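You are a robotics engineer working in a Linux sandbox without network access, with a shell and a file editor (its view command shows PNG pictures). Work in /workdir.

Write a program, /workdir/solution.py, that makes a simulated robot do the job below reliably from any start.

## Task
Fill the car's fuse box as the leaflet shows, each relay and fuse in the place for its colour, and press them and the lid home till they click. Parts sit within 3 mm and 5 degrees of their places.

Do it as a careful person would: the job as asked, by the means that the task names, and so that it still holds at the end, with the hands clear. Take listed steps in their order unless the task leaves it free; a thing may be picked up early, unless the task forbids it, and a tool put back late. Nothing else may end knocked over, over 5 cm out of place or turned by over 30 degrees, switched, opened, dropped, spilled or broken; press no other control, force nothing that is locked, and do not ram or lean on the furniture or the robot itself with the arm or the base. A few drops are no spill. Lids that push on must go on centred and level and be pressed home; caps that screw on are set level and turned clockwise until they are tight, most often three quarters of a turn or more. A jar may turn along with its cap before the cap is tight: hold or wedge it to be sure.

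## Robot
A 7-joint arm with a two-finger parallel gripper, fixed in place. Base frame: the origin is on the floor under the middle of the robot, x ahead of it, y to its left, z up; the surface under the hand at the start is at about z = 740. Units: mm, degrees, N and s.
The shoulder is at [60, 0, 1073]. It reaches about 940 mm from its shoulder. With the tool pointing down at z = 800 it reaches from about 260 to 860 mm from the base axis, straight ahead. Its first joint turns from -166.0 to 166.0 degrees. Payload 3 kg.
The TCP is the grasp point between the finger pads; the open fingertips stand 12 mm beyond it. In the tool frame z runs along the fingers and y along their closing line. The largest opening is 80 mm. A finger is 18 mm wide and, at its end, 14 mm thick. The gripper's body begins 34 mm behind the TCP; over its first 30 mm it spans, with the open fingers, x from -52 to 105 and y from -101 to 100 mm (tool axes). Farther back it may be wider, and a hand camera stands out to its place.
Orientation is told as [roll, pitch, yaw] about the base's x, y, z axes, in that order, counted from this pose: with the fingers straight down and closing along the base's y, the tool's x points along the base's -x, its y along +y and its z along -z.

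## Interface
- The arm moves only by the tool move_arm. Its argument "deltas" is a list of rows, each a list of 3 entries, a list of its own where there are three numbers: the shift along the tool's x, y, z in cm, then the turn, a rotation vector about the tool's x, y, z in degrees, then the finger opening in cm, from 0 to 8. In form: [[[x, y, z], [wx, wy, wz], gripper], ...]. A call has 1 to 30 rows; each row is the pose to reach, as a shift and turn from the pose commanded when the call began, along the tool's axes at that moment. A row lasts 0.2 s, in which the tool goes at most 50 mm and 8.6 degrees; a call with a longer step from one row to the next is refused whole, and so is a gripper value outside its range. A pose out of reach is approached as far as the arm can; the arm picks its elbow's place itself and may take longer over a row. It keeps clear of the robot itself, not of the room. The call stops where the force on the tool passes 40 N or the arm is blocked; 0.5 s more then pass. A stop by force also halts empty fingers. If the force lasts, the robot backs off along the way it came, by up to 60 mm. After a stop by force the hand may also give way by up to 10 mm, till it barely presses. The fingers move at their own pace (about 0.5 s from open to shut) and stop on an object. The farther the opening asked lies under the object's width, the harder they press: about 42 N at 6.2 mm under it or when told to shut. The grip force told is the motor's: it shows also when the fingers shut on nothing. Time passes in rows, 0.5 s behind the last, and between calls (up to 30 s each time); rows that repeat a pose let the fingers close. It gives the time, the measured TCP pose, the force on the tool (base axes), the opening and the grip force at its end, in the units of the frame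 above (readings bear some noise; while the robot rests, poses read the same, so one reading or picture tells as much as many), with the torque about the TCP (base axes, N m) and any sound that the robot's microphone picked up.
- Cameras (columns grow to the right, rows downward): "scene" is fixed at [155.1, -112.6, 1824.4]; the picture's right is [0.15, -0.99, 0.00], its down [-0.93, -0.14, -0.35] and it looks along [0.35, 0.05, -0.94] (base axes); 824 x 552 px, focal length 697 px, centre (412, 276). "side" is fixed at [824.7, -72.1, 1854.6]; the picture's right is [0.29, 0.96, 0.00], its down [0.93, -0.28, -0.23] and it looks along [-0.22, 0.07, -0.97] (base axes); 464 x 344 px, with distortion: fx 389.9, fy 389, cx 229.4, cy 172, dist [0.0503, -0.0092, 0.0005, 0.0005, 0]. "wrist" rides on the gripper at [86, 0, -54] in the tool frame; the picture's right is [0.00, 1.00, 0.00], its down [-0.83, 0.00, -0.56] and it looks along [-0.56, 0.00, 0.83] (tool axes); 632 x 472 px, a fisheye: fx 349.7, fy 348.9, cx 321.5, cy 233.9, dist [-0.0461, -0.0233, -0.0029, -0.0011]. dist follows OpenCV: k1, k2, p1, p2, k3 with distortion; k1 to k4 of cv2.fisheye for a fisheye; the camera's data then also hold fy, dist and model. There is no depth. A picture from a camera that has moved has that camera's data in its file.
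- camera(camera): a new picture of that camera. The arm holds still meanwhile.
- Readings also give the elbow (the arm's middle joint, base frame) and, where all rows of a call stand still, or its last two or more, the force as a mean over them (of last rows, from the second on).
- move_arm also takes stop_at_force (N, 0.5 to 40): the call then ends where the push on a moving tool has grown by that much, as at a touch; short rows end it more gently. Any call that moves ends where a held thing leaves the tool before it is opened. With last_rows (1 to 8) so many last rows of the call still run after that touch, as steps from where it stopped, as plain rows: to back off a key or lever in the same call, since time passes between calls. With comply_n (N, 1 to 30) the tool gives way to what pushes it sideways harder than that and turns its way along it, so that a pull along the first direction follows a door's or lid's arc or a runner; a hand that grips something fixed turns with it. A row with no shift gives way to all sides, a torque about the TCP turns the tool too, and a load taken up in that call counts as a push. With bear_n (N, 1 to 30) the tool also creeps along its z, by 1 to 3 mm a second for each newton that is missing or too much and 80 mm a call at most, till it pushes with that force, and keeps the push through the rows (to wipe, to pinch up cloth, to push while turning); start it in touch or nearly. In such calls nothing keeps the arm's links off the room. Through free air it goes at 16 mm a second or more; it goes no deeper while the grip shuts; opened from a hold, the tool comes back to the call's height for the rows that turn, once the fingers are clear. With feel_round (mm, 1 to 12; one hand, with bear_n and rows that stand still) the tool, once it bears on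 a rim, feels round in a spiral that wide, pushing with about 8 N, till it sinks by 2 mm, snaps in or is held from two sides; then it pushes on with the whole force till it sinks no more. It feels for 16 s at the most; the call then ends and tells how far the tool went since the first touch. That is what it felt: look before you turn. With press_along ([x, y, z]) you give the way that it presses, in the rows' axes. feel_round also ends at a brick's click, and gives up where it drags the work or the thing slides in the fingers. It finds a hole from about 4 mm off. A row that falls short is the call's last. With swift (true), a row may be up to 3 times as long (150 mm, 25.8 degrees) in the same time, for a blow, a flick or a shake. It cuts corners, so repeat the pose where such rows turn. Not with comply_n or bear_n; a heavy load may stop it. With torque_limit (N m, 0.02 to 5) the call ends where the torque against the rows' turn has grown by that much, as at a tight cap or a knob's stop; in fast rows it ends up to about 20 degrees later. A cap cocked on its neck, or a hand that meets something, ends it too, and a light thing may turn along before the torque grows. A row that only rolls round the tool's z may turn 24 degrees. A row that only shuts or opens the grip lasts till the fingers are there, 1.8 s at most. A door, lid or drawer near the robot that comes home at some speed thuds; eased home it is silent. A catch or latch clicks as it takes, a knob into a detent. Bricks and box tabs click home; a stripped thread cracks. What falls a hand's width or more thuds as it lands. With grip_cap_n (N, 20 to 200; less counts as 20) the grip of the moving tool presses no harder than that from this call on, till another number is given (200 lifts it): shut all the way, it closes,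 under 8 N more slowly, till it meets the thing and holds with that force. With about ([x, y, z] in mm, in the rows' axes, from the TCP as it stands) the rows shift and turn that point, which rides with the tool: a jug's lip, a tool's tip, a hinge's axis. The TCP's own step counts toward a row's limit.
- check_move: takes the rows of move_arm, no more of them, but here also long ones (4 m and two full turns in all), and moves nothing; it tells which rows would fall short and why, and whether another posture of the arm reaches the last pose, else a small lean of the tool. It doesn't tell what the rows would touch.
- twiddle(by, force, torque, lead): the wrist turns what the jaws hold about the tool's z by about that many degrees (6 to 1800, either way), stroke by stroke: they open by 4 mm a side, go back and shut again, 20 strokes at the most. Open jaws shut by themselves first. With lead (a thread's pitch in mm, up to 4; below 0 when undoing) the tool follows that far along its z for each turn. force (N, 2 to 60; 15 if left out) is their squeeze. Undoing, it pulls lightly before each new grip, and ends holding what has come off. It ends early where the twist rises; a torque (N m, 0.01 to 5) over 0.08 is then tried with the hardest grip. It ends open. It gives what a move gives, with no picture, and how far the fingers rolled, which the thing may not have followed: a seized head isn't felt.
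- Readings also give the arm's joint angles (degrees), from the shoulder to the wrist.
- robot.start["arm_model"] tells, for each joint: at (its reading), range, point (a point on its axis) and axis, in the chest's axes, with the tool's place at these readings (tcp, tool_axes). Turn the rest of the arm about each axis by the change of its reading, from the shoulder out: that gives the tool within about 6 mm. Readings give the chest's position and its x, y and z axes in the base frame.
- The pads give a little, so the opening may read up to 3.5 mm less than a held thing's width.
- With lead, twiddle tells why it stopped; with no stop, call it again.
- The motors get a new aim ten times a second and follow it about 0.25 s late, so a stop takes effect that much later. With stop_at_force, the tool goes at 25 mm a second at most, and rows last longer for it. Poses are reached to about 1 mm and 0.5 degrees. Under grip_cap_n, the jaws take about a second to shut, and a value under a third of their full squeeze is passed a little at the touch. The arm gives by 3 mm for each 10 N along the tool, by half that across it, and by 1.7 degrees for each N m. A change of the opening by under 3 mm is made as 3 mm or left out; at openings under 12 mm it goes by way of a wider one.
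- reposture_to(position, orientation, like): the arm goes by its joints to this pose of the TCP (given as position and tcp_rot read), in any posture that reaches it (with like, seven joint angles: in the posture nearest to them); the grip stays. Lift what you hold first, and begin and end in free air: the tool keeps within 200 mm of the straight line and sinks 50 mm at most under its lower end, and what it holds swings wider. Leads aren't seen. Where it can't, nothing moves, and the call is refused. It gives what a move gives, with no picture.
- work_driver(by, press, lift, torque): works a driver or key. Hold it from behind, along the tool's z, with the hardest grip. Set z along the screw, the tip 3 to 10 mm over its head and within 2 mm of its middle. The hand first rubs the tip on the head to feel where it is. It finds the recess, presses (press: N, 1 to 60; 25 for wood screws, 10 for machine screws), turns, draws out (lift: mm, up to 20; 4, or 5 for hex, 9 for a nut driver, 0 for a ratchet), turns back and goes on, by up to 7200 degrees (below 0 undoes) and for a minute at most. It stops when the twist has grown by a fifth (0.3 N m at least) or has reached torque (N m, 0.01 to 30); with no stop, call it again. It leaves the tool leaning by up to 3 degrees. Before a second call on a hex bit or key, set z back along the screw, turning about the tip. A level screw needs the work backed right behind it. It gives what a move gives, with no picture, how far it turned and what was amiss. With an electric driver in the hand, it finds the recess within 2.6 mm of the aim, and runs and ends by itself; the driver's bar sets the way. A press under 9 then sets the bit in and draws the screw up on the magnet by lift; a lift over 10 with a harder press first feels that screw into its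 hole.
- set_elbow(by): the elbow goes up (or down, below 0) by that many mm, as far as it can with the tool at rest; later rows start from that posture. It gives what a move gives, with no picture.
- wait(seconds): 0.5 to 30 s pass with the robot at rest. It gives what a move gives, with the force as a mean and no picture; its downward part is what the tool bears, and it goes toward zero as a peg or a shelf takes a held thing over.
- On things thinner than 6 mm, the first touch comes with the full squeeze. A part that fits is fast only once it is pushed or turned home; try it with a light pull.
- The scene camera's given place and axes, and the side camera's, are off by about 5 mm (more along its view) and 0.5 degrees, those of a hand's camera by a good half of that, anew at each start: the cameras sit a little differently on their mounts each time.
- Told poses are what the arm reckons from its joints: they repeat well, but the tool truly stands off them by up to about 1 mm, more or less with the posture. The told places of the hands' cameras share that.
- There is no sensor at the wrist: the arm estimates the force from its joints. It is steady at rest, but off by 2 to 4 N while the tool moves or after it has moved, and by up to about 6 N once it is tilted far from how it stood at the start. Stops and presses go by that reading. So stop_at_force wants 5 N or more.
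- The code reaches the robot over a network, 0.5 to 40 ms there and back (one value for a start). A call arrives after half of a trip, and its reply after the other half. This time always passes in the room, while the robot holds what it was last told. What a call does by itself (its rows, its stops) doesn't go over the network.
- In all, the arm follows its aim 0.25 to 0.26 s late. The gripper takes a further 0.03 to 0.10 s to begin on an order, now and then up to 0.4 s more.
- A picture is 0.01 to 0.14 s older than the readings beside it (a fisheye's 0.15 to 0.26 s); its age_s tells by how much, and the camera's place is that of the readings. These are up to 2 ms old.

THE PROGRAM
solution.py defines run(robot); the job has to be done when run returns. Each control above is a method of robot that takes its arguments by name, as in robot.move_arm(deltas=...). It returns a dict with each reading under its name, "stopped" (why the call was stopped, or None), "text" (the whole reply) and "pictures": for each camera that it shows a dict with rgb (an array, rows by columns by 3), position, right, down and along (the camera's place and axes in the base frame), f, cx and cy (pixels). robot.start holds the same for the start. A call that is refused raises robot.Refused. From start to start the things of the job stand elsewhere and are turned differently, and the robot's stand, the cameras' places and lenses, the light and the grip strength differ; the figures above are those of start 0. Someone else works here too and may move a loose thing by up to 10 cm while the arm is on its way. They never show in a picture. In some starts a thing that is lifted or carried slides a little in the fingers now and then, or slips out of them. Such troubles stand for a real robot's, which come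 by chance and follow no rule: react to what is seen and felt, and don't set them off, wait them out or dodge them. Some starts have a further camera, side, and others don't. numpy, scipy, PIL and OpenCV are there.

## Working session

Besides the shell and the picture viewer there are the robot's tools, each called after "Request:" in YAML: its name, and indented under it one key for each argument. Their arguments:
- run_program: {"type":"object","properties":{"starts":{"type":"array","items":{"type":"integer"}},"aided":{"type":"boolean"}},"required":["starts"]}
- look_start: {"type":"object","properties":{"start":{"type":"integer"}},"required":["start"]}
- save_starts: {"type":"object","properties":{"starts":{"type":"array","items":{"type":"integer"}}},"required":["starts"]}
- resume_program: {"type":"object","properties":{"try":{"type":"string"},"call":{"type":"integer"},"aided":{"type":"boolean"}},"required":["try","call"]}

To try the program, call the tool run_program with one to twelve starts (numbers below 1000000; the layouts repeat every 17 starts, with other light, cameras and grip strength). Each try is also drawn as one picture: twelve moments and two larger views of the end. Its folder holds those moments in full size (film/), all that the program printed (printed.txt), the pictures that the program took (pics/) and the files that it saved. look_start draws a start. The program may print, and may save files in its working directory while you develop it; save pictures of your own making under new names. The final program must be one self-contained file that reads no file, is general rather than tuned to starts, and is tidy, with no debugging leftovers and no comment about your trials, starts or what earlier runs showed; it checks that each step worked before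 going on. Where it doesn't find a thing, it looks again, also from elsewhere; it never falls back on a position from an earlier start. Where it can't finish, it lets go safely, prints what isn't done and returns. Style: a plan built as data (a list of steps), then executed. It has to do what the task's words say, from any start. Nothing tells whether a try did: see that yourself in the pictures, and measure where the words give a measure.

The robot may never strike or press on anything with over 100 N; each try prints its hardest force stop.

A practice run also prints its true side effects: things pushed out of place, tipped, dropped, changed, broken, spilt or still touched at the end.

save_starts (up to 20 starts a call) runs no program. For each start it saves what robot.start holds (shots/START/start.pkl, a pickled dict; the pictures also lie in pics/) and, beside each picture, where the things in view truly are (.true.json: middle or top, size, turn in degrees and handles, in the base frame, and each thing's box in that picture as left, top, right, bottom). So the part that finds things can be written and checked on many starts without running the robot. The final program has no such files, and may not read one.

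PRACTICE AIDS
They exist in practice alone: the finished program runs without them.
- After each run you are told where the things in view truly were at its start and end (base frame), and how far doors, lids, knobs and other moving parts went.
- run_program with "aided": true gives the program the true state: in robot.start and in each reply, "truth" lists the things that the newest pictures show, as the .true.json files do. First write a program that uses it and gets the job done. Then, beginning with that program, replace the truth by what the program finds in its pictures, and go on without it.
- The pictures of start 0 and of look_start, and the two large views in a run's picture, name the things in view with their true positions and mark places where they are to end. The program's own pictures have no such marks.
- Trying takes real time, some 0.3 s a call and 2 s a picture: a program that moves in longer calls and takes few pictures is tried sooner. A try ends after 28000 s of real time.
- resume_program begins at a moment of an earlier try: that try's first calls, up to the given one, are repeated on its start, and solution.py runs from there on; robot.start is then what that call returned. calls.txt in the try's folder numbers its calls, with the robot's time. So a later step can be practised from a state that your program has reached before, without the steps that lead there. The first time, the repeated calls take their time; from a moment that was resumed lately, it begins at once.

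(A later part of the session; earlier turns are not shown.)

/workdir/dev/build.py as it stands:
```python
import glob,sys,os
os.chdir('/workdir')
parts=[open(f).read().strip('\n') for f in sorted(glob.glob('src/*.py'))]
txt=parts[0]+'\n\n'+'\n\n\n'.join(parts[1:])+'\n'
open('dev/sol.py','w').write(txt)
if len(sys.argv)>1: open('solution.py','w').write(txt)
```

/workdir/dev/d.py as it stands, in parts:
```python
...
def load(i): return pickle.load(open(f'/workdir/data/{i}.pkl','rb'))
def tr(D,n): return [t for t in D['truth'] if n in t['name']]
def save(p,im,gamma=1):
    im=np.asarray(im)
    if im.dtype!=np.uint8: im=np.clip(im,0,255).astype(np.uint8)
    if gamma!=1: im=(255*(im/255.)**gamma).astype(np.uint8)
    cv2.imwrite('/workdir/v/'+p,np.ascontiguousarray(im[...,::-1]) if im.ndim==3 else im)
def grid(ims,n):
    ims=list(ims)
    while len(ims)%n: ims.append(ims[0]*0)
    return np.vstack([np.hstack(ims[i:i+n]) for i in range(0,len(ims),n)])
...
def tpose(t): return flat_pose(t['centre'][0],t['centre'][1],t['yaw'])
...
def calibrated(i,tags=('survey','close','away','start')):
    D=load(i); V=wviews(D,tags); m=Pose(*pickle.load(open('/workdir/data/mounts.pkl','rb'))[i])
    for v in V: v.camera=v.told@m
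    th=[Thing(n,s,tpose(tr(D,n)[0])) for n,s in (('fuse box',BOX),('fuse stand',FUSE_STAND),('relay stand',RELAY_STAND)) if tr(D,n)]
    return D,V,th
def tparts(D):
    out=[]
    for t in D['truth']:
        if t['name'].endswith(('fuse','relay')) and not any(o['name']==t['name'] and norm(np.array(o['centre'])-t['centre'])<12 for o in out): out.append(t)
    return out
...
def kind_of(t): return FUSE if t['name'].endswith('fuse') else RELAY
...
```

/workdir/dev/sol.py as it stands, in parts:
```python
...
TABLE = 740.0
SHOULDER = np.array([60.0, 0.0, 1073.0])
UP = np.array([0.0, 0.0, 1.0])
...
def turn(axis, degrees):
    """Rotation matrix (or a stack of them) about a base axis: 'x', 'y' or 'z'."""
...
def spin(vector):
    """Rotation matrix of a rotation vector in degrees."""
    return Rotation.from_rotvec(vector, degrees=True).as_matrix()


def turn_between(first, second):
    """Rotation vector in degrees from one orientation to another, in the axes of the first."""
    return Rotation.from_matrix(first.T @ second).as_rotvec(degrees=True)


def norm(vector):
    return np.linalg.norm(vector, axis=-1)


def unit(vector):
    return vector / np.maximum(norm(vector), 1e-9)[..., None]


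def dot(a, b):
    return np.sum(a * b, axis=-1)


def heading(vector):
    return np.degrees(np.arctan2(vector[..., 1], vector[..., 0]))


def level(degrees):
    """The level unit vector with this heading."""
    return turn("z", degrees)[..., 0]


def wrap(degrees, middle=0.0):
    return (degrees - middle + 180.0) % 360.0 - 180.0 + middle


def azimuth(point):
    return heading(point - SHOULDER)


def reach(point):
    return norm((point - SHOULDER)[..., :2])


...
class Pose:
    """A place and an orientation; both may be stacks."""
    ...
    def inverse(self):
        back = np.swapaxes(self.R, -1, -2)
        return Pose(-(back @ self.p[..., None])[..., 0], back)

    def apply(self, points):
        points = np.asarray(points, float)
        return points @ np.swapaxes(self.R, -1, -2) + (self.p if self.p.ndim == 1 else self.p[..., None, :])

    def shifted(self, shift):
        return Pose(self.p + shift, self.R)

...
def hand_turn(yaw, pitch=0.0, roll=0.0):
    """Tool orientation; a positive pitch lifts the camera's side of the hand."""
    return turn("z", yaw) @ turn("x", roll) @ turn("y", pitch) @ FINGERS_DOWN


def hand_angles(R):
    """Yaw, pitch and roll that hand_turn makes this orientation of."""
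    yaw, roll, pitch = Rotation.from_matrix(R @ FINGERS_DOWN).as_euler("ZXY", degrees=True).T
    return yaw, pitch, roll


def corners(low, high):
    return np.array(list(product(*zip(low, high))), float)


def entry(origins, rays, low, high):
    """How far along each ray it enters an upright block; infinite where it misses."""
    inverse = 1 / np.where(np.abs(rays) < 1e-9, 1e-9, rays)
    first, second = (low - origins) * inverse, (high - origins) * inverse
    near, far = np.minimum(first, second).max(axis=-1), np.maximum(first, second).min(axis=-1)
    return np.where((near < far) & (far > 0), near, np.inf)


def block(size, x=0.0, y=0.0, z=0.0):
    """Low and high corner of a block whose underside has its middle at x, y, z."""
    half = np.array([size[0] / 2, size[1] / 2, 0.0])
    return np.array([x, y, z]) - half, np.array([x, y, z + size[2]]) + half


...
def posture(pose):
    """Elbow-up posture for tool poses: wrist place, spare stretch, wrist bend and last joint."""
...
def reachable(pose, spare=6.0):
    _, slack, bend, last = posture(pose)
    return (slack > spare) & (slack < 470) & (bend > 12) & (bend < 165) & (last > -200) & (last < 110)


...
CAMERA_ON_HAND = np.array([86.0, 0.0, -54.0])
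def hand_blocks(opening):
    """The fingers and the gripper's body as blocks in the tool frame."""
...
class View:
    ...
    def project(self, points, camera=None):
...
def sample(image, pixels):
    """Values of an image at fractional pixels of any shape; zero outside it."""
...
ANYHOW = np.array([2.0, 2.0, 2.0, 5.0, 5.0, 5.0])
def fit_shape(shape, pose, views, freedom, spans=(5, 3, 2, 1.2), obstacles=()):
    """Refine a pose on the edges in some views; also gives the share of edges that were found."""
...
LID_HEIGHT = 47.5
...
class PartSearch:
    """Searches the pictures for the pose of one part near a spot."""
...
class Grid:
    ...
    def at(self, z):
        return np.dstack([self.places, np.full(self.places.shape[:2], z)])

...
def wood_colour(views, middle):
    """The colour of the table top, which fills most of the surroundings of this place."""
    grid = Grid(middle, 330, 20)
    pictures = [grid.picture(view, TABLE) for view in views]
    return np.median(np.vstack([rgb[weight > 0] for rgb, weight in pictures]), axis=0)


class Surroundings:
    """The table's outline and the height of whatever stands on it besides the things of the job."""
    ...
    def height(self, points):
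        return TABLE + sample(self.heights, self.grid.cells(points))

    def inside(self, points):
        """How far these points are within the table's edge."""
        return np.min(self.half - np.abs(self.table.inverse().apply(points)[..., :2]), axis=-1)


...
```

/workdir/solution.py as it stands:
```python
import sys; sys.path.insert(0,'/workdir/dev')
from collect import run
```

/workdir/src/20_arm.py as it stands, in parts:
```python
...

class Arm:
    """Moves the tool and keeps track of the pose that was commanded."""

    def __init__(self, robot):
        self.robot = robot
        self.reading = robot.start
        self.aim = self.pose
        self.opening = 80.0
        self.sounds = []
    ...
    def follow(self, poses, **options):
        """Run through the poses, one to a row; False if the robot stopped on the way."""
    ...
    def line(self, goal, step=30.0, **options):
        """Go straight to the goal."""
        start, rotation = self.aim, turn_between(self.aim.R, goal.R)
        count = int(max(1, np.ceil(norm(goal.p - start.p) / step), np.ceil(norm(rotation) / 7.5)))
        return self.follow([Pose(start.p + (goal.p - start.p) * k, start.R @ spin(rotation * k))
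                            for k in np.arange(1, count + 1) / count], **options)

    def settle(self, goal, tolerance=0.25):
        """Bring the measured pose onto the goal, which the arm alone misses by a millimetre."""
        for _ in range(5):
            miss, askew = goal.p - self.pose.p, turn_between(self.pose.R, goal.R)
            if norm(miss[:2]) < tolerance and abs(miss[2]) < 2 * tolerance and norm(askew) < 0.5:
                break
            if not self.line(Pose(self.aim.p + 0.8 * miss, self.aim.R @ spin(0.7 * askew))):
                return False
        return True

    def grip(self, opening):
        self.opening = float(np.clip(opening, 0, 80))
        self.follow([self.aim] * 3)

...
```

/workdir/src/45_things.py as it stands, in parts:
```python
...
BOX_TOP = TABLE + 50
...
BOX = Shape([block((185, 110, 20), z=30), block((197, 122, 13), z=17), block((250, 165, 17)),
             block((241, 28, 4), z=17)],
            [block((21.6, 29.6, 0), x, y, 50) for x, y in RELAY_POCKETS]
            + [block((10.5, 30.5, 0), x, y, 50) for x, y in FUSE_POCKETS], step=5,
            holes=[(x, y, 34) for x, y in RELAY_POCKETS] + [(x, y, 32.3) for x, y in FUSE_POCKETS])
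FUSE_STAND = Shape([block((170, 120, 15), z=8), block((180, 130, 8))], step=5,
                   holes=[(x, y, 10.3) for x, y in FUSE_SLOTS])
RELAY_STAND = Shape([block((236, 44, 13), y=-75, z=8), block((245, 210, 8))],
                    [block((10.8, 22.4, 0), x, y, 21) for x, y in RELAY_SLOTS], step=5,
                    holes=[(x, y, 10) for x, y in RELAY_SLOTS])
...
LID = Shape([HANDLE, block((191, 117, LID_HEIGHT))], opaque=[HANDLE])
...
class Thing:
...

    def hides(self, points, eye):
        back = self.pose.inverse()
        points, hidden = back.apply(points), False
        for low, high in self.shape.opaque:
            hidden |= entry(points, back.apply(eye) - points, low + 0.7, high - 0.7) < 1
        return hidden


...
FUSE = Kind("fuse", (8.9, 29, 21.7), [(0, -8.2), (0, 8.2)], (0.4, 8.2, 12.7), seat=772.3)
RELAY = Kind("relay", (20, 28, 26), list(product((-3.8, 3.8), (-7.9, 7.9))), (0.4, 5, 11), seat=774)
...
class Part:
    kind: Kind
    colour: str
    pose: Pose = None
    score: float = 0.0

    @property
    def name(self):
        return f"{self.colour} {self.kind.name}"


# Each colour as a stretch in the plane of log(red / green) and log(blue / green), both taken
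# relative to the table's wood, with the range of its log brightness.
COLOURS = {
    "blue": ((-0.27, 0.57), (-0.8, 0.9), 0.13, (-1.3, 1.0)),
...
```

```bash
cd /workdir; cat > src/60_space.py <<'EOF'
# ---------------------------------------------------------------- room for the hand

def surface(low, high, step):
    """Points all over the faces of a block."""
    axes = [np.linspace(a, b, int(np.ceil((b - a) / step)) + 1) for a, b in zip(low, high)]
    points = np.stack(np.meshgrid(*axes), axis=-1).reshape(-1, 3)
    return points[np.any((points == low) | (points == high), axis=1)]


FINGER = np.vstack([surface(*shape, step) for shape, step in zip(hand_blocks(0)[3:6], (3.6, 7, 8))])
BODY = np.vstack([surface(*block((64, 202, 30), z=-64), 10.5), surface(*block((64, 202, 40), z=-104), 22),
                  surface(*block((73, 80, 60), x=68.5, z=-109), 13), surface(*block((21, 70, 60), x=-42.5, z=-106), 14),
                  surface(*block((104, 104, 70), z=-174), 26), surface(*block((124, 124, 110), z=-284), 40)])
WRIST = surface(np.full(3, -70.0), np.full(3, 70.0), 47)
PAD = np.stack(np.meshgrid(np.linspace(-8, 8, 9), [0.0], np.linspace(-4.5, 11.5, 17)), axis=-1).reshape(-1, 3)


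def stack(poses):
    return Pose(np.array([pose.p for pose in poses]), np.array([pose.R for pose in poses]))


def upward(R):
    """The steepest way out from between the pads of a hand so turned."""
    return unit(UP - R[..., 1] * R[..., 2:, 1])


class Relief:
    """The height of the things on the table, each widened by a margin in millimetres."""

    def __init__(self, around, solids, margins=(1, 4, 14)):
        self.around = around
        self.origin = around.grid.origin
        heights = np.full((1601, 1601), TABLE, np.float32)
        for pose, low, high in solids:
            spread = pose.apply(corners(low, high))[:, :2] - self.origin
            (x0, y0), (x1, y1) = np.clip([spread.min(axis=0), spread.max(axis=0) + 2], 0, 1600).astype(int)
            columns, rows = np.meshgrid(np.arange(x0, x1), np.arange(y0, y1))
            above = np.dstack([columns + self.origin[0], rows + self.origin[1], np.full(rows.shape, 2000.0)])
            top = 2000 - entry(pose.inverse().apply(above), -pose.R[2], low, high)
            heights[y0:y1, x0:x1] = np.maximum(heights[y0:y1, x0:x1], top)
        self.tight, self.easy, self.wide = (cv2.dilate(heights, np.ones((2 * m + 1,) * 2, np.uint8)) for m in margins)

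    def under(self, points, heights):
        cells = np.clip(np.rint(points[..., :2] - self.origin), 0, 1600).astype(np.int32)
        return heights[cells[..., 1], cells[..., 0]]

    @staticmethod
    def fingers(hands, opening):
        spread = np.asarray(opening)[..., None, None] / 2 * hands.R[..., None, :, 1]
        return np.concatenate([hands.apply(FINGER) + spread, hands.apply(FINGER * [1, -1, 1]) - spread], axis=-2)

    @staticmethod
    def body(hands):
        return np.concatenate([hands.apply(BODY), posture(hands)[0][..., None, :] + WRIST], axis=-2)

    def gap(self, points, heights):
        """The least height of each set of points over the things."""
        return np.min(points[..., 2] - self.under(points, heights), axis=-1)

    def clutter_gap(self, points):
        """The least height of each set of points over the table and what else stands on it."""
        return np.min(points[..., 2] - self.around.height(points), axis=-1)

    def room(self, hands, opening, load=None):
        """How far hands could sink with a wide berth to everything; load is points of a held thing."""
        points = [self.fingers(hands, opening), self.body(hands)] + ([] if load is None else [hands.apply(load)])
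        points = np.concatenate(points, axis=-2)
        return np.minimum(self.gap(points, self.wide), self.clutter_gap(points))


def choices(**options):
    """Every combination of the options, as one array for each."""
    return [grid.ravel() for grid in np.meshgrid(*(np.array(v, float) for v in options.values()), indexing="ij")]


def cheapest(costs, judge, batch=200, limit=8000):
    """The best result of judge, which can only add to these costs; tries the cheap entries first."""
    order, best_cost, best = np.argsort(costs)[:limit], np.inf, None
    for start in range(0, len(order), batch):
        index = order[start:start + batch]
        index = index[costs[index] < best_cost]
        if not len(index):
            break
        extra, result = judge(index)
        k = np.argmin(costs[index] + extra)
        if costs[index[k]] + extra[k] < best_cost:
            best_cost = costs[index[k]] + extra[k]
            best = result(k, best_cost)
    return best


def strain(hands):
    """A cost for poses near the limits of the arm; infinite beyond them."""
    _, slack, _, last = posture(hands)
    cost = 0.02 * np.maximum(0, 25 - slack) + 0.01 * np.maximum(0, np.abs(last + 45) - 125)
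    return np.where(reachable(hands, 5), cost, np.inf)
EOF
cat > src/65_plans.py <<'EOF'
# ---------------------------------------------------------------- choosing grasps and places

@dataclass
class Grasp:
    """A hand pose with the openings before and after closing."""
    hand: Pose
    opening: float
    width: float
    cost: float
    by_head: bool = False


def shunned(hands, failures):
    """A cost for hand poses like those that have failed before."""
    cost = np.zeros(len(hands.p))
    for failed in failures:
        alike = np.abs(dot(hands.R[..., 1], failed.R[:, 1])) * dot(hands.R[..., 2], failed.R[:, 2])
        cost += 1.5 * np.exp(-(1 - alike) / 0.03 - (norm(hands.p - failed.p) / 12) ** 2)
    return cost


def crowding(relief, hands, opening):
    """A cost for hands that come close to things; infinite where they would touch."""
    fingers, body = relief.fingers(hands, opening), relief.body(hands)
    free = (relief.gap(fingers, relief.tight) > 0.3) & (relief.gap(body, relief.easy) > 1.8)
    cost = (0.6 * (relief.gap(fingers, relief.easy) < 0.3) + 0.08 * np.clip(6 - relief.gap(body, relief.wide), 0, 6)
            + 0.06 * np.maximum(0, -relief.clutter_gap(fingers)) + 0.1 * np.maximum(0, 4 - relief.clutter_gap(body)))
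    return np.where(free, cost, np.inf)


def pad_contact(hands, part_pose, axis, low, high):
    """The area over which the poorer of the two pads meets a block's faces across this axis."""
    local = part_pose.inverse() @ hands
    pads, closing = local.apply(PAD), local.R[:, None, :, 1]
    others = np.arange(3) != axis
    areas = []
    for face in (low[axis], high[axis]):
        hits = (pads + closing * ((face - pads[..., axis]) / closing[..., axis])[..., None])[..., others]
        areas.append(2.0 * np.all((hits > low[others]) & (hits < high[others]), axis=-1).sum(axis=1))
    return np.minimum(*areas)


def head_grips(kind):
    """Ways to hold a part by its head that let it be pushed home: hands in its frame, gaps and costs."""
    flip, pitch, across, depth, gap = choices(flip=(0, 180), pitch=np.arange(-24, 25, 6), depth=(0, 0.5, 1, 2, 3),
                                              across=(0,), gap=(5, 3))
    return flip


def plan_head_grasp(part, relief, seats, failures=()):
    """A grasp from which the part can go straight into one of its seats (its two ways round)."""
    kind = part.kind
    flip, pitch, across, rise, gap = choices(flip=(0, 180), pitch=np.arange(-24, 25, 6), across=np.arange(-10, 11),
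                                             rise=(2.5,), gap=(5, 3))
    R = hand_turn(flip, pitch)
    overhang = 12 * np.cos(np.radians(pitch)) + 9 * np.abs(np.sin(np.radians(pitch)))
    depth = np.minimum(4.0, kind.seat + kind.half[2] - BOX_TOP - overhang - rise)
    grips = Pose(np.stack([across, 0 * across, kind.half[2] - depth], axis=1), R)
    hands = part.pose @ grips
    contact = pad_contact(hands, part.pose, 1, -kind.half, kind.half)
    seated = np.min([strain(seat @ grips) + 0.5 * ((seat @ grips).R[:, :, 0] @ seats[0].R[:, 0] < 0) for seat in seats],
                    axis=0)
    costs = (0.02 * np.abs(pitch) + 0.03 * np.abs(across) + 0.3 * (gap < 4) + 40 / np.maximum(contact, 1)
             + strain(hands) + seated + shunned(hands, failures) + np.where(contact < 45, np.inf, 0))
    width = 2 * kind.half[1]

    def judge(index):
        opening = width + 2 * gap[index]
        shut = relief.gap(relief.fingers(hands[index], width), relief.tight) > 0.3
        return (np.where(shut, crowding(relief, hands[index], opening), np.inf),
                lambda k, cost: Grasp(hands[index[k]], opening[k], width, cost, True))

    return cheapest(costs, judge)


def laying_tilt(faces):
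    """Degrees by which a part must drop onto its broad face, given that face's normal in the tool frame."""
    pitch = np.arange(-30, 51, 5)
    ups = hand_turn(0 * pitch, pitch)[:, 2]
    return np.degrees(np.arccos(np.clip(np.abs(faces @ ups.T).max(axis=-1), 0, 1)))


def plan_lift(part, relief, failures=()):
    """Any grasp from above that takes the part up."""
    kind, pose = part.kind, part.pose
    axis, side, skew, pitch, roll, along, gap = choices(
        axis=[k for k in range(3) if abs(pose.R[2, k]) < 0.75], side=(-1, 1), skew=(0, -10, 10, -20, 20, -30, 30),
        pitch=(0, -10, 10, -20, 20, -30, 30, 42), roll=(0, -6, 6, -12, 12, -20, 20), along=(0, -4, 4, -8, 8), gap=(5, 2.5))
    axis = axis.astype(int)
    closing = pose.R.T[axis] * side[:, None]
    slope = np.degrees(np.arcsin(closing[:, 2]))
    R = hand_turn(heading(closing) - 90 + skew, pitch, roll)
    outline = pose.apply(kind.corners)
    spans = R[:, :, 1] @ (outline - pose.p).T
    width = spans.max(axis=1) - spans.min(axis=1)
    hands = Pose(pose.p + R[:, :, 1] * (spans.max(axis=1) - width / 2)[:, None] - 8 * R[:, :, 2]
                 + along[:, None] * np.cross(upward(R), R[:, :, 1]), R)
    costs = (np.array([0.4, 0.0, 0.7])[axis] + 0.045 * np.abs(skew) + 0.012 * np.abs(pitch) + 0.01 * np.abs(roll)
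             + 0.05 * np.abs(roll - slope) + np.where(axis == 2, 0.2, 0.05) * np.abs(along) + 0.4 * (gap < 4)
             + np.interp(laying_tilt(pose.R[:, 0] @ R), [0, 10, 42, 50], [0, 0, 0.8, 2.5])
             + strain(hands) + shunned(hands, failures))

    def judge(index):
        trial, opening = hands[index], width[index] + 2 * gap[index]
        trial = trial.shifted(upward(trial.R) * ((outline[:, 2].min() + 12 - trial.p[:, 2]))[:, None])
        for _ in range(2):
            lack = np.max([0.8 - relief.gap(relief.fingers(trial, span), relief.tight) for span in (opening, width[index])]
                          + [2.2 - relief.gap(relief.body(trial), relief.easy)], axis=0)
            trial = trial.shifted(upward(trial.R) * (np.maximum(lack, 0) / upward(trial.R)[:, 2])[:, None])
        contact = np.zeros(len(index))
        for k in set(axis[index]):
            same = axis[index] == k
            contact[same] = pad_contact(trial[same], pose, k, -kind.half, kind.half)
            if k == 2:
                pins = pad_contact(trial[same], pose, k, kind.prongs[0] - [2.5, 0, 0], kind.prongs[1] + [2.5, 0, 0])
                contact[same] = np.minimum(contact[same], np.where(pins > 60, 2 * pins, 0))
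        extra = np.interp(contact, [30, 60, 120], [2.5, 0.9, 0]) + crowding(relief, trial, opening) + strain(trial)
        return (np.where(contact < 30, np.inf, extra), lambda k, cost: Grasp(trial[k], opening[k], width[index[k]], cost))

    return cheapest(costs, judge)
EOF
python3 - <<'EOF'
s=open('/workdir/src/65_plans.py').read()
i=s.index('def head_grips'); j=s.index('def plan_head_grasp')
open('/workdir/src/65_plans.py','w').write(s[:i]+s[j:])
s=open('/workdir/src/45_things.py').read()
s=s.replace('''    def hides(self, points, eye):''','''    @property
    def solids(self):
        return [(self.pose, low, high) for low, high in self.shape.blocks]

    def hides(self, points, eye):''')
s=s.replace('''        return f"{self.colour} {self.kind.name}"
''','''        return f"{self.colour} {self.kind.name}"

    @property
    def solids(self):
        return [(self.pose, -self.kind.half, self.kind.half), (self.pose, *self.kind.prongs)]
''')
open('/workdir/src/45_things.py','w').write(s)
EOF
python3 dev/build.py; cd dev; export OMP_NUM_THREADS=1 OPENBLAS_NUM_THREADS=1
cat > mkworld.py <<'EOF'
from d import *
for i in eval(sys.argv[1]):
    D,V,th=calibrated(i); box=th[0].pose.p; wood=wood_colour(V,box)
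    t=tr(D,'lid')[0]; lp=tpose(t).shifted(6*UP); lp,q=fit_shape(LID,lp,V,ANYHOW); th.append(Thing('lid',LID,lp))
    S=Surroundings([v for v in V if v.kind!='close'],wood,th); P=[]
    for t in tparts(D):
        k=kind_of(t); p,sc=PartSearch(k,t['name'].split()[0],np.array(t['centre'])+[0,0,3*(t['tilt']<20)],V,wood,th).best(); P.append((t['name'],p.p,p.R,sc,t['tilt']))
    pickle.dump((S,[(t.name,t.pose.p,t.pose.R) for t in th],P),open(f'/workdir/data/w{i}.pkl','wb'))
EOF
(python3 mkworld.py "range(0,9)" & python3 mkworld.py "range(9,17)"; wait)
cat >> d.py <<'EOF'
def world(i):
    S,T,P=pickle.load(open(f'/workdir/data/w{i}.pkl','rb')); sh={'fuse box':BOX,'fuse stand':FUSE_STAND,'relay stand':RELAY_STAND,'lid':LID}
    return S,[Thing(n,sh[n],Pose(p,R)) for n,p,R in T],[Part(FUSE if n.endswith('fuse') else RELAY,n.split()[0],Pose(p,R),sc) for n,p,R,sc,_ in P]
def describe(g,part):
    if g is None: return 'NONE'
    y,p,r=hand_angles(g.hand.R); c=part.pose.R.T@g.hand.R[:,1]; k=np.abs(c).argmax()
    return f"{'H' if g.by_head else 'L'}{'xyz'[k]} c{g.cost:.1f} sk{np.degrees(np.arccos(min(1,abs(c[k])))):.0f} p{p:.0f} r{r:.0f} gap{(g.opening-g.width)/2:.0f}"
EOF
cat > t15.py <<'EOF'
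from d import *
for i in eval(sys.argv[1]):
    S,th,P=world(i); box=th[0]; t0=time.time(); out=[]
    full=[(box.pose,*block((160,28,71),y=32)),(box.pose,*block((157,29,67),y=-24))]
    for part in P:
        sol=[s for t in th[:-1] for s in t.solids]+[s for q in P if q is not part for s in q.solids]
        seats=[box.pose@Pose(np.array([0,0,part.kind.seat-TABLE]),turn('z',f)) for f in (0,180)]
        res=[]
        for extra in ([],full):
            rel=Relief(S,sol+extra); g=plan_head_grasp(part,rel,seats) or plan_lift(part,rel); res.append(g)
        if any(g is None or g.cost>1.3 for g in res): out.append(f"   {part.name} {part.pose.p.round()} up{part.pose.R[2].round(1)} {describe(res[0],part)} | {describe(res[1],part) if describe(res[1],part)!=describe(res[0],part) else ''}")
    print(i,round(time.time()-t0)); print('\n'.join(out),flush=True)
EOF
(python3 t15.py "range(0,9)" > /tmp/a.txt 2>&1 & python3 t15.py "range(9,17)" > /tmp/b.txt 2>&1; wait); cat /tmp/a.txt /tmp/b.txt
```

```text
0 6
   green fuse [530. 238. 744.] up[-1. -0.  0.] Ly c1.5 sk20 p0 r0 gap5 | 
   blue relay [ 736. -128.  754.] up[-0.9 -0.  -0.3] Ly c1.9 sk12 p42 r6 gap5 | 
1 7
   red fuse [469. 564. 744.] up[-1.  0. -0.] Lz c1.4 sk10 p0 r0 gap5 | Lz c1.5 sk10 p10 r0 gap5
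2 6
   red fuse [427. 727. 745.] up[-1.  -0.  -0.2] Ly c4.7 sk20 p10 r0 gap5 | 
3 12
   orange fuse [632.  21. 744.] up[-1. -0.  0.] Lz c1.4 sk10 p0 r0 gap5 | Lz c1.6 sk10 p0 r0 gap5
   green fuse [701.  51. 744.] up[-1. -0. -0.] Lz c1.9 sk10 p10 r0 gap5 | Lz c3.0 sk20 p10 r0 gap5
   green fuse [597. 245. 744.] up[-1.  0.  0.] Ly c3.4 sk30 p10 r0 gap5 | 
   blue relay [ 667. -280.  755.] up[-1.  -0.2 -0.2] Ly c0.9 sk9 p0 r0 gap5 | Ly c1.6 sk15 p-10 r6 gap5
4 17
   orange fuse [232. 657. 746.] up[-1.   0.  -0.1] Ly c3.6 sk10 p10 r0 gap5 | 
   yellow fuse [411. 719. 746.] up[-1.  -0.  -0.2] Ly c3.0 sk6 p10 r6 gap5 | 
   green fuse [383. 766. 744.] up[-1. -0. -0.] NONE | 
   yellow fuse [235. 779. 748.] up[-1.  -0.3 -0. ] Lz c2.3 sk12 p0 r-6 gap5 | 
   red fuse [203. 684. 744.] up[-1.  0.  0.] Ly c1.4 sk0 p0 r0 gap5 | 
   orange fuse [386. 638. 750.] up[-0.9  0.3 -0. ] NONE | 
5 11
   blue fuse [173. 795. 746.] up[-1.  -0.  -0.2] Ly c3.9 sk10 p-10 r0 gap2 | 
   yellow fuse [209. 824. 749.] up[-0.9  0.  -0.4] Lz c12.7 sk11 p20 r12 gap2 | 
   green fuse [358. 710. 744.] up[-1. -0.  0.] Lz c3.1 sk20 p0 r0 gap5 | 
6 19
   blue fuse [495. 537. 749.] up[-1.   0.3 -0. ] NONE | 
   orange fuse [513. 621. 744.] up[-1. -0.  0.] NONE | 
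   yellow fuse [461. 502. 749.] up[-1.   0.3  0. ] Lz c3.8 sk5 p10 r6 gap5 | 
   green fuse [498. 677. 744.] up[-1.  0. -0.] Ly c2.9 sk30 p10 r0 gap5 | 
7 11
   yellow fuse [562. 223. 748.] up[-1.   0.1 -0.3] Lz c2.2 sk16 p10 r0 gap5 | Lz c2.3 sk16 p10 r0 gap5
   orange fuse [696. 268. 744.] up[-1. -0.  0.] Lz c3.2 sk0 p0 r0 gap2 | 
   green relay [689. -80. 755.] up[-0.9  0.4  0. ] Lz c2.3 sk12 p0 r-12 gap5 | Lz c2.4 sk16 p-0 r-12 gap5
8 16
   orange fuse [586.  68. 744.] up[-1.  0.  0.] Lz c3.4 sk20 p10 r0 gap5 | Lz c3.6 sk20 p10 r0 gap5
   green fuse [611. 292. 747.] up[-1.  -0.  -0.1] NONE | 
   red fuse [643. 282. 750.] up[-1.   0.3  0. ] Lz c4.1 sk12 p-0 r12 gap5 | 
9 12
   blue fuse [259. 795. 750.] up[-0.7 -0.  -0.7] Ly c2.7 sk5 p-10 r-6 gap5 | 
   orange fuse [419. 725. 744.] up[-1. -0. -0.] Lz c3.2 sk0 p-10 r0 gap5 | 
   yellow fuse [376. 774. 744.] up[-1. -0. -0.] Ly c3.7 sk30 p30 r0 gap5 | 
   red fuse [394. 634. 748.] up[-1.  0.  0.] Lz c4.5 sk30 p10 r0 gap5 | 
   green fuse [314. 821. 744.] up[-1. -0. -0.] NONE | 
10 8
   yellow fuse [636.  21. 746.] up[-1.  -0.  -0.2] Lz c2.5 sk20 p0 r-6 gap5 | Lz c2.5 sk20 p0 r6 gap5
   red fuse [583.  20. 744.] up[-1. -0.  0.] Lz c1.4 sk10 p0 r0 gap5 | Lz c1.8 sk10 p10 r0 gap5
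   green relay [ 749. -387.  754.] up[-1.  -0.3  0.1] Ly c1.3 sk17 p20 r0 gap5 | 
11 5
   orange fuse [529. 182. 746.] up[-1.   0.  -0.2] Ly c1.7 sk30 p0 r0 gap5 | 
12 15
   orange fuse [252. 753. 744.] up[-1. -0.  0.] Ly c1.5 sk20 p-10 r0 gap5 | 
   yellow fuse [374. 537. 744.] up[-1. -0. -0.] NONE | 
   red fuse [428. 615. 749.] up[-0.9  0.3 -0. ] Lz c1.5 sk11 p0 r6 gap5 | Lz c1.9 sk21 p0 r6 gap5
   orange fuse [398. 568. 744.] up[-1.  0.  0.] NONE | 
13 7
   orange fuse [366. 689. 744.] up[-1.  0.  0.] Lz c1.7 sk0 p0 r0 gap5 | 
   blue relay [593. 335. 756.] up[-1.  -0.2  0.2] Ly c1.6 sk8 p0 r6 gap5 | Lz c2.0 sk20 p10 r6 gap5
14 17
   orange fuse [ 646. -340.  748.] up[-1.   0.3 -0. ] Lz c4.0 sk12 p-0 r-6 gap5 | 
   yellow fuse [ 612. -371.  744.] up[-1. -0. -0.] NONE | 
   green fuse [ 477. -286.  749.] up[-1.  -0.3 -0. ] Ly c3.0 sk20 p0 r12 gap5 | 
   orange fuse [ 547. -199.  744.] up[-1. -0.  0.] Lz c1.8 sk10 p0 r0 gap5 | 
15 6
   orange fuse [398. 698. 744.] up[-1.  0. -0.] Lz c1.8 sk10 p0 r0 gap5 | 
   yellow fuse [435. 623. 744.] up[-1.  0. -0.] Lz c1.4 sk0 p10 r0 gap5 | 
   green fuse [452. 559. 748.] up[-1.  -0.3 -0. ] Lz c1.2 sk10 p0 r0 gap5 | Lz c1.4 sk10 p10 r0 gap5
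16 7
   yellow fuse [751.  95. 744.] up[-1.  0.  0.] Ly c2.1 sk0 p0 r0 gap5 | Ly c3.8 sk30 p20 r0 gap5
```

```bash
cd /workdir/dev; export OMP_NUM_THREADS=1 OPENBLAS_NUM_THREADS=1; cat > t16.py <<'EOF'
from d import *
ims=[]
for i in eval(sys.argv[1]):
    S,th,P=world(i); D,V,_=calibrated(i); st=th[1].pose; c=st.p
    fr=Pose(c,st.R); W,H,res=380,300,0.75
    a=(np.arange(int(W/res))+.5)*res-W/2; b=-((np.arange(int(H/res))+.5)*res-H/2)
    G=fr.apply(np.stack(np.broadcast_arrays(a[None,:],b[:,None],6.),-1)); best=np.zeros(G.shape[:2]); im=np.zeros(G.shape,np.float32)
    for v in V:
        u=v.project(G); o=v.camera.p-G; w=sample(v.clear,u)*(o[...,2]/norm(o))**4/norm(o); m=w>best; im[m]=sample(v.smooth,u)[m]; best[m]=w[m]
    im=(255*(im/255.)**.8).astype(np.uint8); h=S.height(G)>741; e=h^ndimage.binary_erosion(h); im[e]=(255,0,0)
    to=lambda Q:((fr.inverse().apply(Q)[...,:2]*[1,-1]+[W/2,H/2])/res).astype(np.int32)
    for t in th[:2]+P:
        for pose,lo,hi in t.solids: cv2.polylines(im,[cv2.convexHull(to(pose.apply(corners(lo,hi))))],True,(0,255,255) if t in P else (255,255,255),1)
    cv2.putText(im,str(i),(5,20),0,.7,(255,255,255),2); ims.append(im)
save('a.png',grid(ims,3))
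EOF
python3 t16.py "[4,6,8,9,12,14,5,2,3]"
```

```text
(no output)
```

View /workdir/v/a.png

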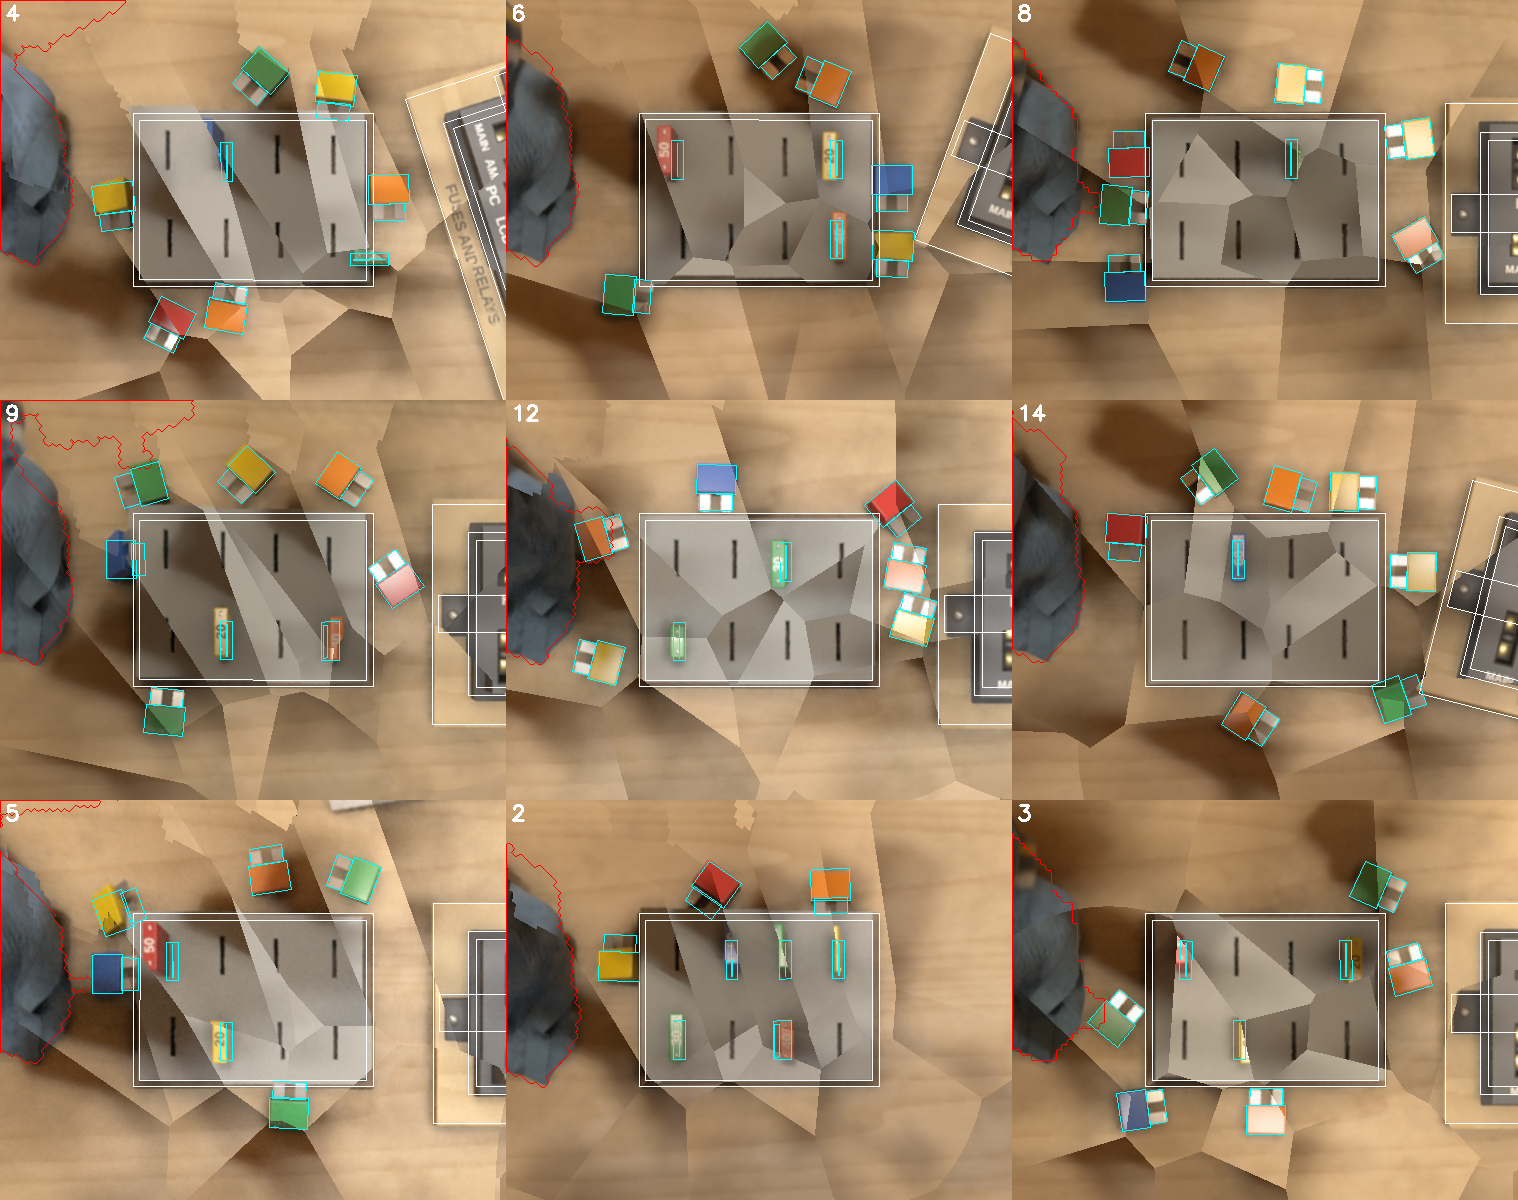

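```bash
cd /workdir; python3 - <<'EOF'
s=open('src/20_arm.py').read()
i=s.index('    @staticmethod\n    def arc')
s=s[:i].rstrip()+'\n'
s=s.replace('''class Arm:''','''def within_reach(poses):
    """The poses, drawn toward the robot as far as need be."""
    return poses.shifted(-1.1 * np.maximum(0, 4 - posture(poses)[1])[..., None] * level(azimuth(poses.p)))


def sweep(start, goal):
    """Poses of a swing round the robot, both ends included, that stays within the last joint's range."""
    def coordinates(pose):
        yaw, pitch, roll = hand_angles(pose.R)
        bearing = azimuth(pose.p)
        return np.array([reach(pose.p), bearing, pose.p[2], wrap(yaw, bearing + 45), pitch, roll])

    first, last = coordinates(start), coordinates(goal)
    change = last - first
    length = norm(np.array([change[0], np.radians(change[1]) * max(first[0], last[0]), change[2]]))
    count = int(max(1, np.ceil(length / 34), np.ceil((norm(change[3:]) + abs(change[5]) / 2) / 7.5)))
    r, bearing, z, yaw, pitch, roll = (first + np.outer(np.arange(count + 1) / count, change)).T
    places = SHOULDER + r[:, None] * level(bearing)
    places[:, 2] = z
    return Pose(places, hand_turn(yaw, pitch, roll))


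def straight(start, goal, step=30.0):
    """Poses along the straight way from the start to the goal."""
    rotation = turn_between(start.R, goal.R)
    count = int(max(1, np.ceil(norm(goal.p - start.p) / step), np.ceil(norm(rotation) / 7.5)))
    return [Pose(start.p + (goal.p - start.p) * k, start.R @ spin(rotation * k))
            for k in np.arange(1, count + 1) / count]


class Arm:''')
i=s.index('        """Go straight to the goal."""'); j=s.index('    def settle')
s=s[:i]+'''        return self.follow(straight(self.aim, goal, step), **options)

'''+s[j:]
s=s.replace("self.follow([self.aim] * 3)","self.follow([self.aim] * 2)")
open('src/20_arm.py','w').write(s)
EOF
cat >> src/65_plans.py <<'EOF'


def plan_lid_grasp(lid, relief, failures=()):
    """A grasp across the lid's handle."""
    flip, pitch, roll, along = choices(flip=(0, 180), pitch=(0, -8, 8, -16, 16, -24, 24, -32, 32),
                                       roll=(0, -5, 5, -10, 10), along=(0, -9, 9, -18, 18))
    R = hand_turn(flip, pitch, roll)
    width, opening = 13.7, 30.0
    lowest = np.min(relief.fingers(Pose(np.zeros((len(R), 3)), R), opening)[..., 2], axis=1)
    hands = lid.pose @ Pose(np.stack([along, 0 * along, LID_HEIGHT + 2.5 - lowest], axis=1), R)
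    costs = 0.03 * np.abs(pitch) + 0.2 * np.abs(roll) + 0.04 * np.abs(along) + strain(hands) + shunned(hands, failures)
    return cheapest(costs, lambda index: (crowding(relief, hands[index], opening),
                                          lambda k, cost: Grasp(hands[index[k]], opening, width, cost)))


def berths(kind):
    """Poses, in the lid's frame, of a part that lies on the lid with its head near an edge."""
    inset = 13 + kind.half[2]
    places = [(side * (95.5 - inset), y, 90 - 90 * side) for side in (1, -1) for y in (0, -30, 30)]
    places += [(x, side * (58.5 - inset), 90 * side) for side in (1, -1) for x in (-62, 62)]
    return stack([Pose(np.array([x, y, LID_HEIGHT + kind.half[0]]), turn("z", yaw) @ turn("y", 90))
                  for x, y, yaw in places])


def end_on(rests):
    """Nearly level hands that take lying parts by the head."""
    return Pose(rests.p + 10 * rests.R[..., 2] + 8 * UP, hand_turn(heading(rests.R[..., 2]) + 180, 78.0))


def berth_costs(rests, relief):
    """How hard it is to reach the heads of parts that lie like this."""
    hands = end_on(rests)
    costs = 0
    for swing in (-10, 0, 10):
        swung = Pose(hands.p, turn("z", swing) @ hands.R)
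        body = relief.body(swung)
        body = np.where((norm(body - swung.p[:, None]) < 112)[..., None] & (body[..., 2:] < TABLE + LID_HEIGHT + 8),
                        body - 22 * swung.R[:, None, :, 2], body)
        room = np.minimum(relief.gap(body, relief.easy), relief.clutter_gap(body))
        costs = costs + np.minimum(strain(swung) + 3.0 * (room < 4), 3.0 if swing else np.inf) / (2 if swing else 1)
    return costs


def plan_lay(kind, held, width, rests, rest_costs, relief):
    """The hand pose that sets a held part down at one of the rests, on its broad face if it can."""
    rest, face, tip, tilt = choices(rest=range(len(rest_costs)), face=(0, 180, 90, 270),
                                    tip=(0, -8, 8, -16, 16, -25, 25, -40, 40), tilt=(0, -8, 8, -16, 16, -25, 25, -40, 40))
    rest = rest.astype(int)
    lying = Pose(rests.p[rest], rests.R[rest] @ turn("z", face + tip) @ turn("y", tilt))
    hands = lying @ held.inverse()
    floor = rests.p[rest, 2] - kind.half[0]
    lowest = np.min(lying.apply(kind.corners)[..., 2], axis=1)
    hands = hands.shifted((floor + 0.6 - lowest)[:, None] * UP)
    costs = (rest_costs[rest] + 3.0 * (face % 180 > 0) + 0.03 * np.abs(tip) + 0.04 * np.abs(tilt) + strain(hands)
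             + np.where(hands.R[:, 2, 2] < -0.1, 0, np.inf))
    opening = width + 9

    def judge(index):
        trial = hands[index]
        drop = np.max([0.6 - relief.gap(relief.fingers(trial, opening), relief.easy),
                       2.5 - relief.gap(relief.body(trial), relief.easy), np.zeros(len(index))], axis=0)
        trial = trial.shifted(drop[:, None] * UP)
        return (np.where(drop < 10, 0.25 * drop + crowding(relief, trial, opening), np.inf),
                lambda k, cost: Grasp(trial[k], opening, width, cost))

    return cheapest(costs, judge)


def plan_station(box, parts, relief):
    """A free place for the lid on the table where it can serve as a rest for turning parts."""
    around = relief.around
    r, bearing, yaw = choices(r=np.arange(280, 661, 20), bearing=azimuth(box.pose.p) + np.arange(-75, 76, 3),
                              yaw=np.arange(0, 180, 15))
    places = SHOULDER + r[:, None] * level(bearing)
    places[:, 2] = TABLE
    lids = Pose(places, turn("z", yaw))
    outline = lids.apply(surface(*block((191, 117, 0)), 30))
    taken = (relief.under(around.grid.places, relief.easy) > TABLE) | around.taken
    spacing = sample(np.float32(ndimage.distance_transform_edt(~taken) * around.grid.cell),
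                     around.grid.cells(outline)).min(axis=1)
    margin = around.inside(outline).min(axis=1)
    costs = (np.interp(spacing, [12, 30, 60], [3, 1, 0]) + np.interp(margin, [8, 25, 45], [3, 0.7, 0])
             + 0.004 * np.abs(wrap(bearing - azimuth(box.pose.p))) + np.where((spacing < 12) | (margin < 8), np.inf, 0)
             + np.interp(r, [300, 380], [1, 0]))
    for part in parts:
        costs += np.interp(norm(outline - part.pose.p).min(axis=1), [30, 70, 125], [2, 0.5, 0])
    ends = berths(FUSE)[[0, 3]]

    def judge(index):
        extra = np.array([berth_costs(lids[index] @ ends[k], relief) for k in range(2)])
        return extra.min(axis=0) + 0.05 * np.minimum(extra.max(axis=0), 6), lambda k, cost: lids[index[k]]

    return cheapest(costs, judge, batch=60)


def plan_view(target, start, relief, opening, load, things, taken, height):
    """A hand pose that shows the target well, from another side than the cameras that have taken it."""
    yaw, pitch, slant, rise = choices(yaw=azimuth(target) + np.arange(-105, 196, 20), pitch=(0, -15, 15),
                                      slant=(12, 25, 40), rise=(height, 1.3 * height, 1.7 * height))
    eyes = target + rise[:, None] * (UP - np.tan(np.radians(slant))[:, None] * level(yaw))
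    R = hand_turn(yaw, pitch)
    hands = Pose(eyes - R @ CAMERA_ON_HAND, R)
    costs = (0.02 * np.abs(slant + pitch - 28) + 0.01 * np.abs(pitch) + 0.015 * np.abs(slant - 25) + 1.5 * (rise / height - 1)
             + 0.003 * np.abs(wrap(yaw, azimuth(target) + 45) - wrap(hand_angles(start.R)[0], azimuth(start.p) + 45))
             + strain(hands) + np.where((slant + pitch > 3) & (slant + pitch < 45), 0, np.inf))
    for eye in taken:
        costs += 2.0 * np.exp(-(norm(unit(eyes - target) - unit(eye - target)) / 0.5) ** 2)

    def judge(index):
        hidden = [any(thing.hides(target[None], eye)[0] for thing in things) for eye in eyes[index]]
        return (np.where(relief.room(hands[index], opening, load) > 15, 3.0 * np.array(hidden), np.inf),
                lambda k, cost: hands[index[k]])

    return cheapest(costs, judge, batch=40)
EOF
python3 dev/build.py; cd dev; export OMP_NUM_THREADS=1 OPENBLAS_NUM_THREADS=1
cat > t17.py <<'EOF'
from d import *
ims=[]
for i in eval(sys.argv[1]):
    S,th,P=world(i); box=th[0]; lid=th[-1]; t0=time.time()
    rel=Relief(S,[s for t in th[:-1]+P for s in t.solids]); t1=time.time()
    g=plan_lid_grasp(lid,rel); st=plan_station(box,P,rel); t2=time.time()
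    L=Thing('lid',LID,st); rel2=Relief(S,[s for t in th[:-1]+P+[L] for s in t.solids])
    B=st@berths(FUSE); bc=berth_costs(B,rel2); k=bc.argmin(); out=[]
    for kind in (FUSE,RELAY):
        part=Part(kind,'red',(st@berths(kind))[k]); seats=[box.pose@Pose(np.array([0,0,part.kind.seat-TABLE]),turn('z',f)) for f in (0,180)]
        h=plan_head_grasp(part,rel2,seats); out.append(describe(h,part)+(str((part.pose.inverse()@h.hand).p) if h else ''))
    print(i,round(t1-t0,2),round(t2-t1,1),'lid',None if g is None else (round(g.cost,1),np.array(hand_angles((lid.pose.inverse()@g.hand).R)).round()),'st r',reach(st.p).round(),(st.yaw-azimuth(st.p)).round(),bc.round(1),*out,flush=True)
    H=np.maximum(rel2.tight[::4,::4],S.heights+740); im=cv2.applyColorMap(np.clip((H-740)*2.5,0,255).astype(np.uint8),cv2.COLORMAP_TURBO)[...,::-1].copy(); im[S.inside(S.grid.at(740.))<0]//=2
    for u in S.grid.cells(rel2.body(end_on(B)[k])): cv2.circle(im,tuple(u.astype(int).tolist()),0,(255,255,255))
    cv2.circle(im,tuple(S.grid.cells(SHOULDER).astype(int).tolist()),5,(255,0,255),-1); ims.append(im[::-1][50:-50,30:-70])
save('a.png',grid(ims,5))
EOF
python3 t17.py "range(17)"
```

```text
0 0.08 0.4 lid (np.float64(0.0), array([180.,   0.,   0.])) st r 540.0 -53.0 [6. 6. 6. 6. 6. 6. 6. 6. 6. 6.] Hy c4.7 sk0 p66 r0 gap5[-9.    0.   11.27] Hy c3.2 sk0 p66 r0 gap5[-10.     0.     9.12]
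1 0.08 0.3 lid (np.float64(0.5), array([180., -16.,   0.])) st r 520.0 44.0 [6. 6. 6. 6. 6. 6. 6. 6. 6. 6.] Hy c21.9 sk0 p66 r0 gap5[-9.    0.   11.27] Hy c20.8 sk0 p66 r0 gap5[-10.     0.     9.12]
2 0.07 0.3 lid (np.float64(0.5), array([180.,   8.,   0.])) st r 460.0 -17.0 [6. 6. 6. 6. 6. 6. 6. 6. 6. 6.] Hy c1.5 sk0 p66 r0 gap5[-9.   -0.   11.27] Hy c0.9 sk0 p66 r0 gap5[-4.    0.    9.12]
3 0.04 0.3 lid (np.float64(0.2), array([180.,   0.,   0.])) st r 380.0 112.0 [6. 6. 6. 6. 6. 6. 6. 6. 6. 6.] Hy c0.8 sk0 p84 r0 gap5[-7.    0.    9.53] Hy c0.3 sk0 p84 r0 gap5[-1.  0.  9.]
4 0.07 0.3 lid (np.float64(1.0), array([-0., 24.,  0.])) st r 420.0 100.0 [6. 6. 6. 6. 6. 6. 6. 6. 6. 6.] Hy c0.8 sk0 p84 r0 gap5[-7.    0.    9.53] Hy c0.5 sk0 p78 r0 gap5[-2.  0.  9.]
5 0.07 0.3 lid (np.float64(0.0), array([-0.,  0.,  0.])) st r 380.0 71.0 [6. 6. 6. 6. 6. 6. 6. 6. 6. 6.] Hy c0.8 sk0 p84 r0 gap5[-7.    0.    9.53] Hy c0.5 sk0 p78 r0 gap5[-2. -0.  9.]
6 0.07 0.3 lid (np.float64(2.0), array([ -0., -32.,   0.])) st r 420.0 98.0 [6. 6. 6. 6. 6. 6. 6. 6. 6. 6.] Hy c0.8 sk0 p84 r0 gap5[-7.    0.    9.53] Hy c0.5 sk0 p78 r0 gap5[-2.  0.  9.]
7 0.04 0.3 lid (np.float64(0.0), array([180.,   0.,   0.])) st r 380.0 102.0 [6. 6. 6. 6. 6. 6. 6. 6. 6. 6.] Hy c0.8 sk0 p84 r0 gap5[-7.    0.    9.53] Hy c0.5 sk0 p78 r0 gap5[-2.  0.  9.]
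8 0.04 0.3 lid (np.float64(0.0), array([-0.,  0.,  0.])) st r 380.0 128.0 [6. 6. 6. 6. 6. 6. 6. 6. 6. 6.] Hy c0.8 sk0 p84 r0 gap5[-7.    0.    9.53] Hy c0.3 sk0 p84 r0 gap5[-1.  0.  9.]
9 0.07 0.3 lid (np.float64(0.6), array([180., -16.,   0.])) st r 420.0 76.0 [6. 6. 6. 6. 6. 6. 6. 6. 6. 6.] Hy c0.8 sk0 p84 r0 gap5[-7.    0.    9.53] Hy c0.5 sk0 p78 r0 gap5[-2.  0.  9.]
10 0.04 0.3 lid (np.float64(0.9), array([ -0., -24.,   0.])) st r 380.0 124.0 [6. 6. 6. 6. 6. 6. 6. 6. 6. 6.] Hy c0.8 sk0 p84 r0 gap5[-7.    0.    9.53] Hy c0.3 sk0 p84 r0 gap5[-1.  0.  9.]
11 0.04 0.3 lid (np.float64(0.0), array([-0.,  0.,  0.])) st r 460.0 38.0 [6. 6. 6. 6. 6. 6. 6. 6. 6. 6.] Hy c21.9 sk0 p66 r0 gap5[-9.    0.   11.27] Hy c19.5 sk0 p66 r0 gap5[-10.     0.     9.12]
12 0.07 0.3 lid (np.float64(0.7), array([ -0., -16.,   0.])) st r 380.0 89.0 [6. 6. 6. 6. 6. 6. 6. 6. 6. 6.] Hy c0.8 sk0 p84 r0 gap5[-7.    0.    9.53] Hy c0.5 sk0 p78 r0 gap5[-2.  0.  9.]
13 0.07 0.3 lid (np.float64(0.0), array([-0.,  0.,  0.])) st r 380.0 98.0 [6. 6. 6. 6. 6. 6. 6. 6. 6. 6.] Hy c0.8 sk0 p84 r0 gap5[-7.   -0.    9.53] Hy c0.5 sk0 p78 r0 gap5[-2.  0.  9.]
14 0.07 0.3 lid (np.float64(0.0), array([-0.,  0.,  0.])) st r 400.0 49.0 [6. 6. 6. 6. 6. 6. 6. 6. 6. 6.] Hy c18.8 sk0 p66 r0 gap5[-9.    0.   11.27] Hy c17.8 sk0 p66 r0 gap5[-10.     0.     9.12]
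15 0.07 0.3 lid (np.float64(1.0), array([ -0., -24.,   0.])) st r 400.0 64.0 [6. 6. 6. 6. 6. 6. 6. 6. 6. 6.] Hy c1.5 sk0 p78 r0 gap5[-8.   -0.   10.26] Hy c0.9 sk0 p78 r0 gap5[-2.  0.  9.]
16 0.05 0.3 lid (np.float64(0.0), array([-0.,  0.,  0.])) st r 380.0 111.0 [6. 6. 6. 6. 6. 6. 6. 6. 6. 6.] Hy c0.8 sk0 p84 r0 gap5[-7.    0.    9.53] Hy c0.3 sk0 p84 r0 gap5[-1.  0.  9.]
```

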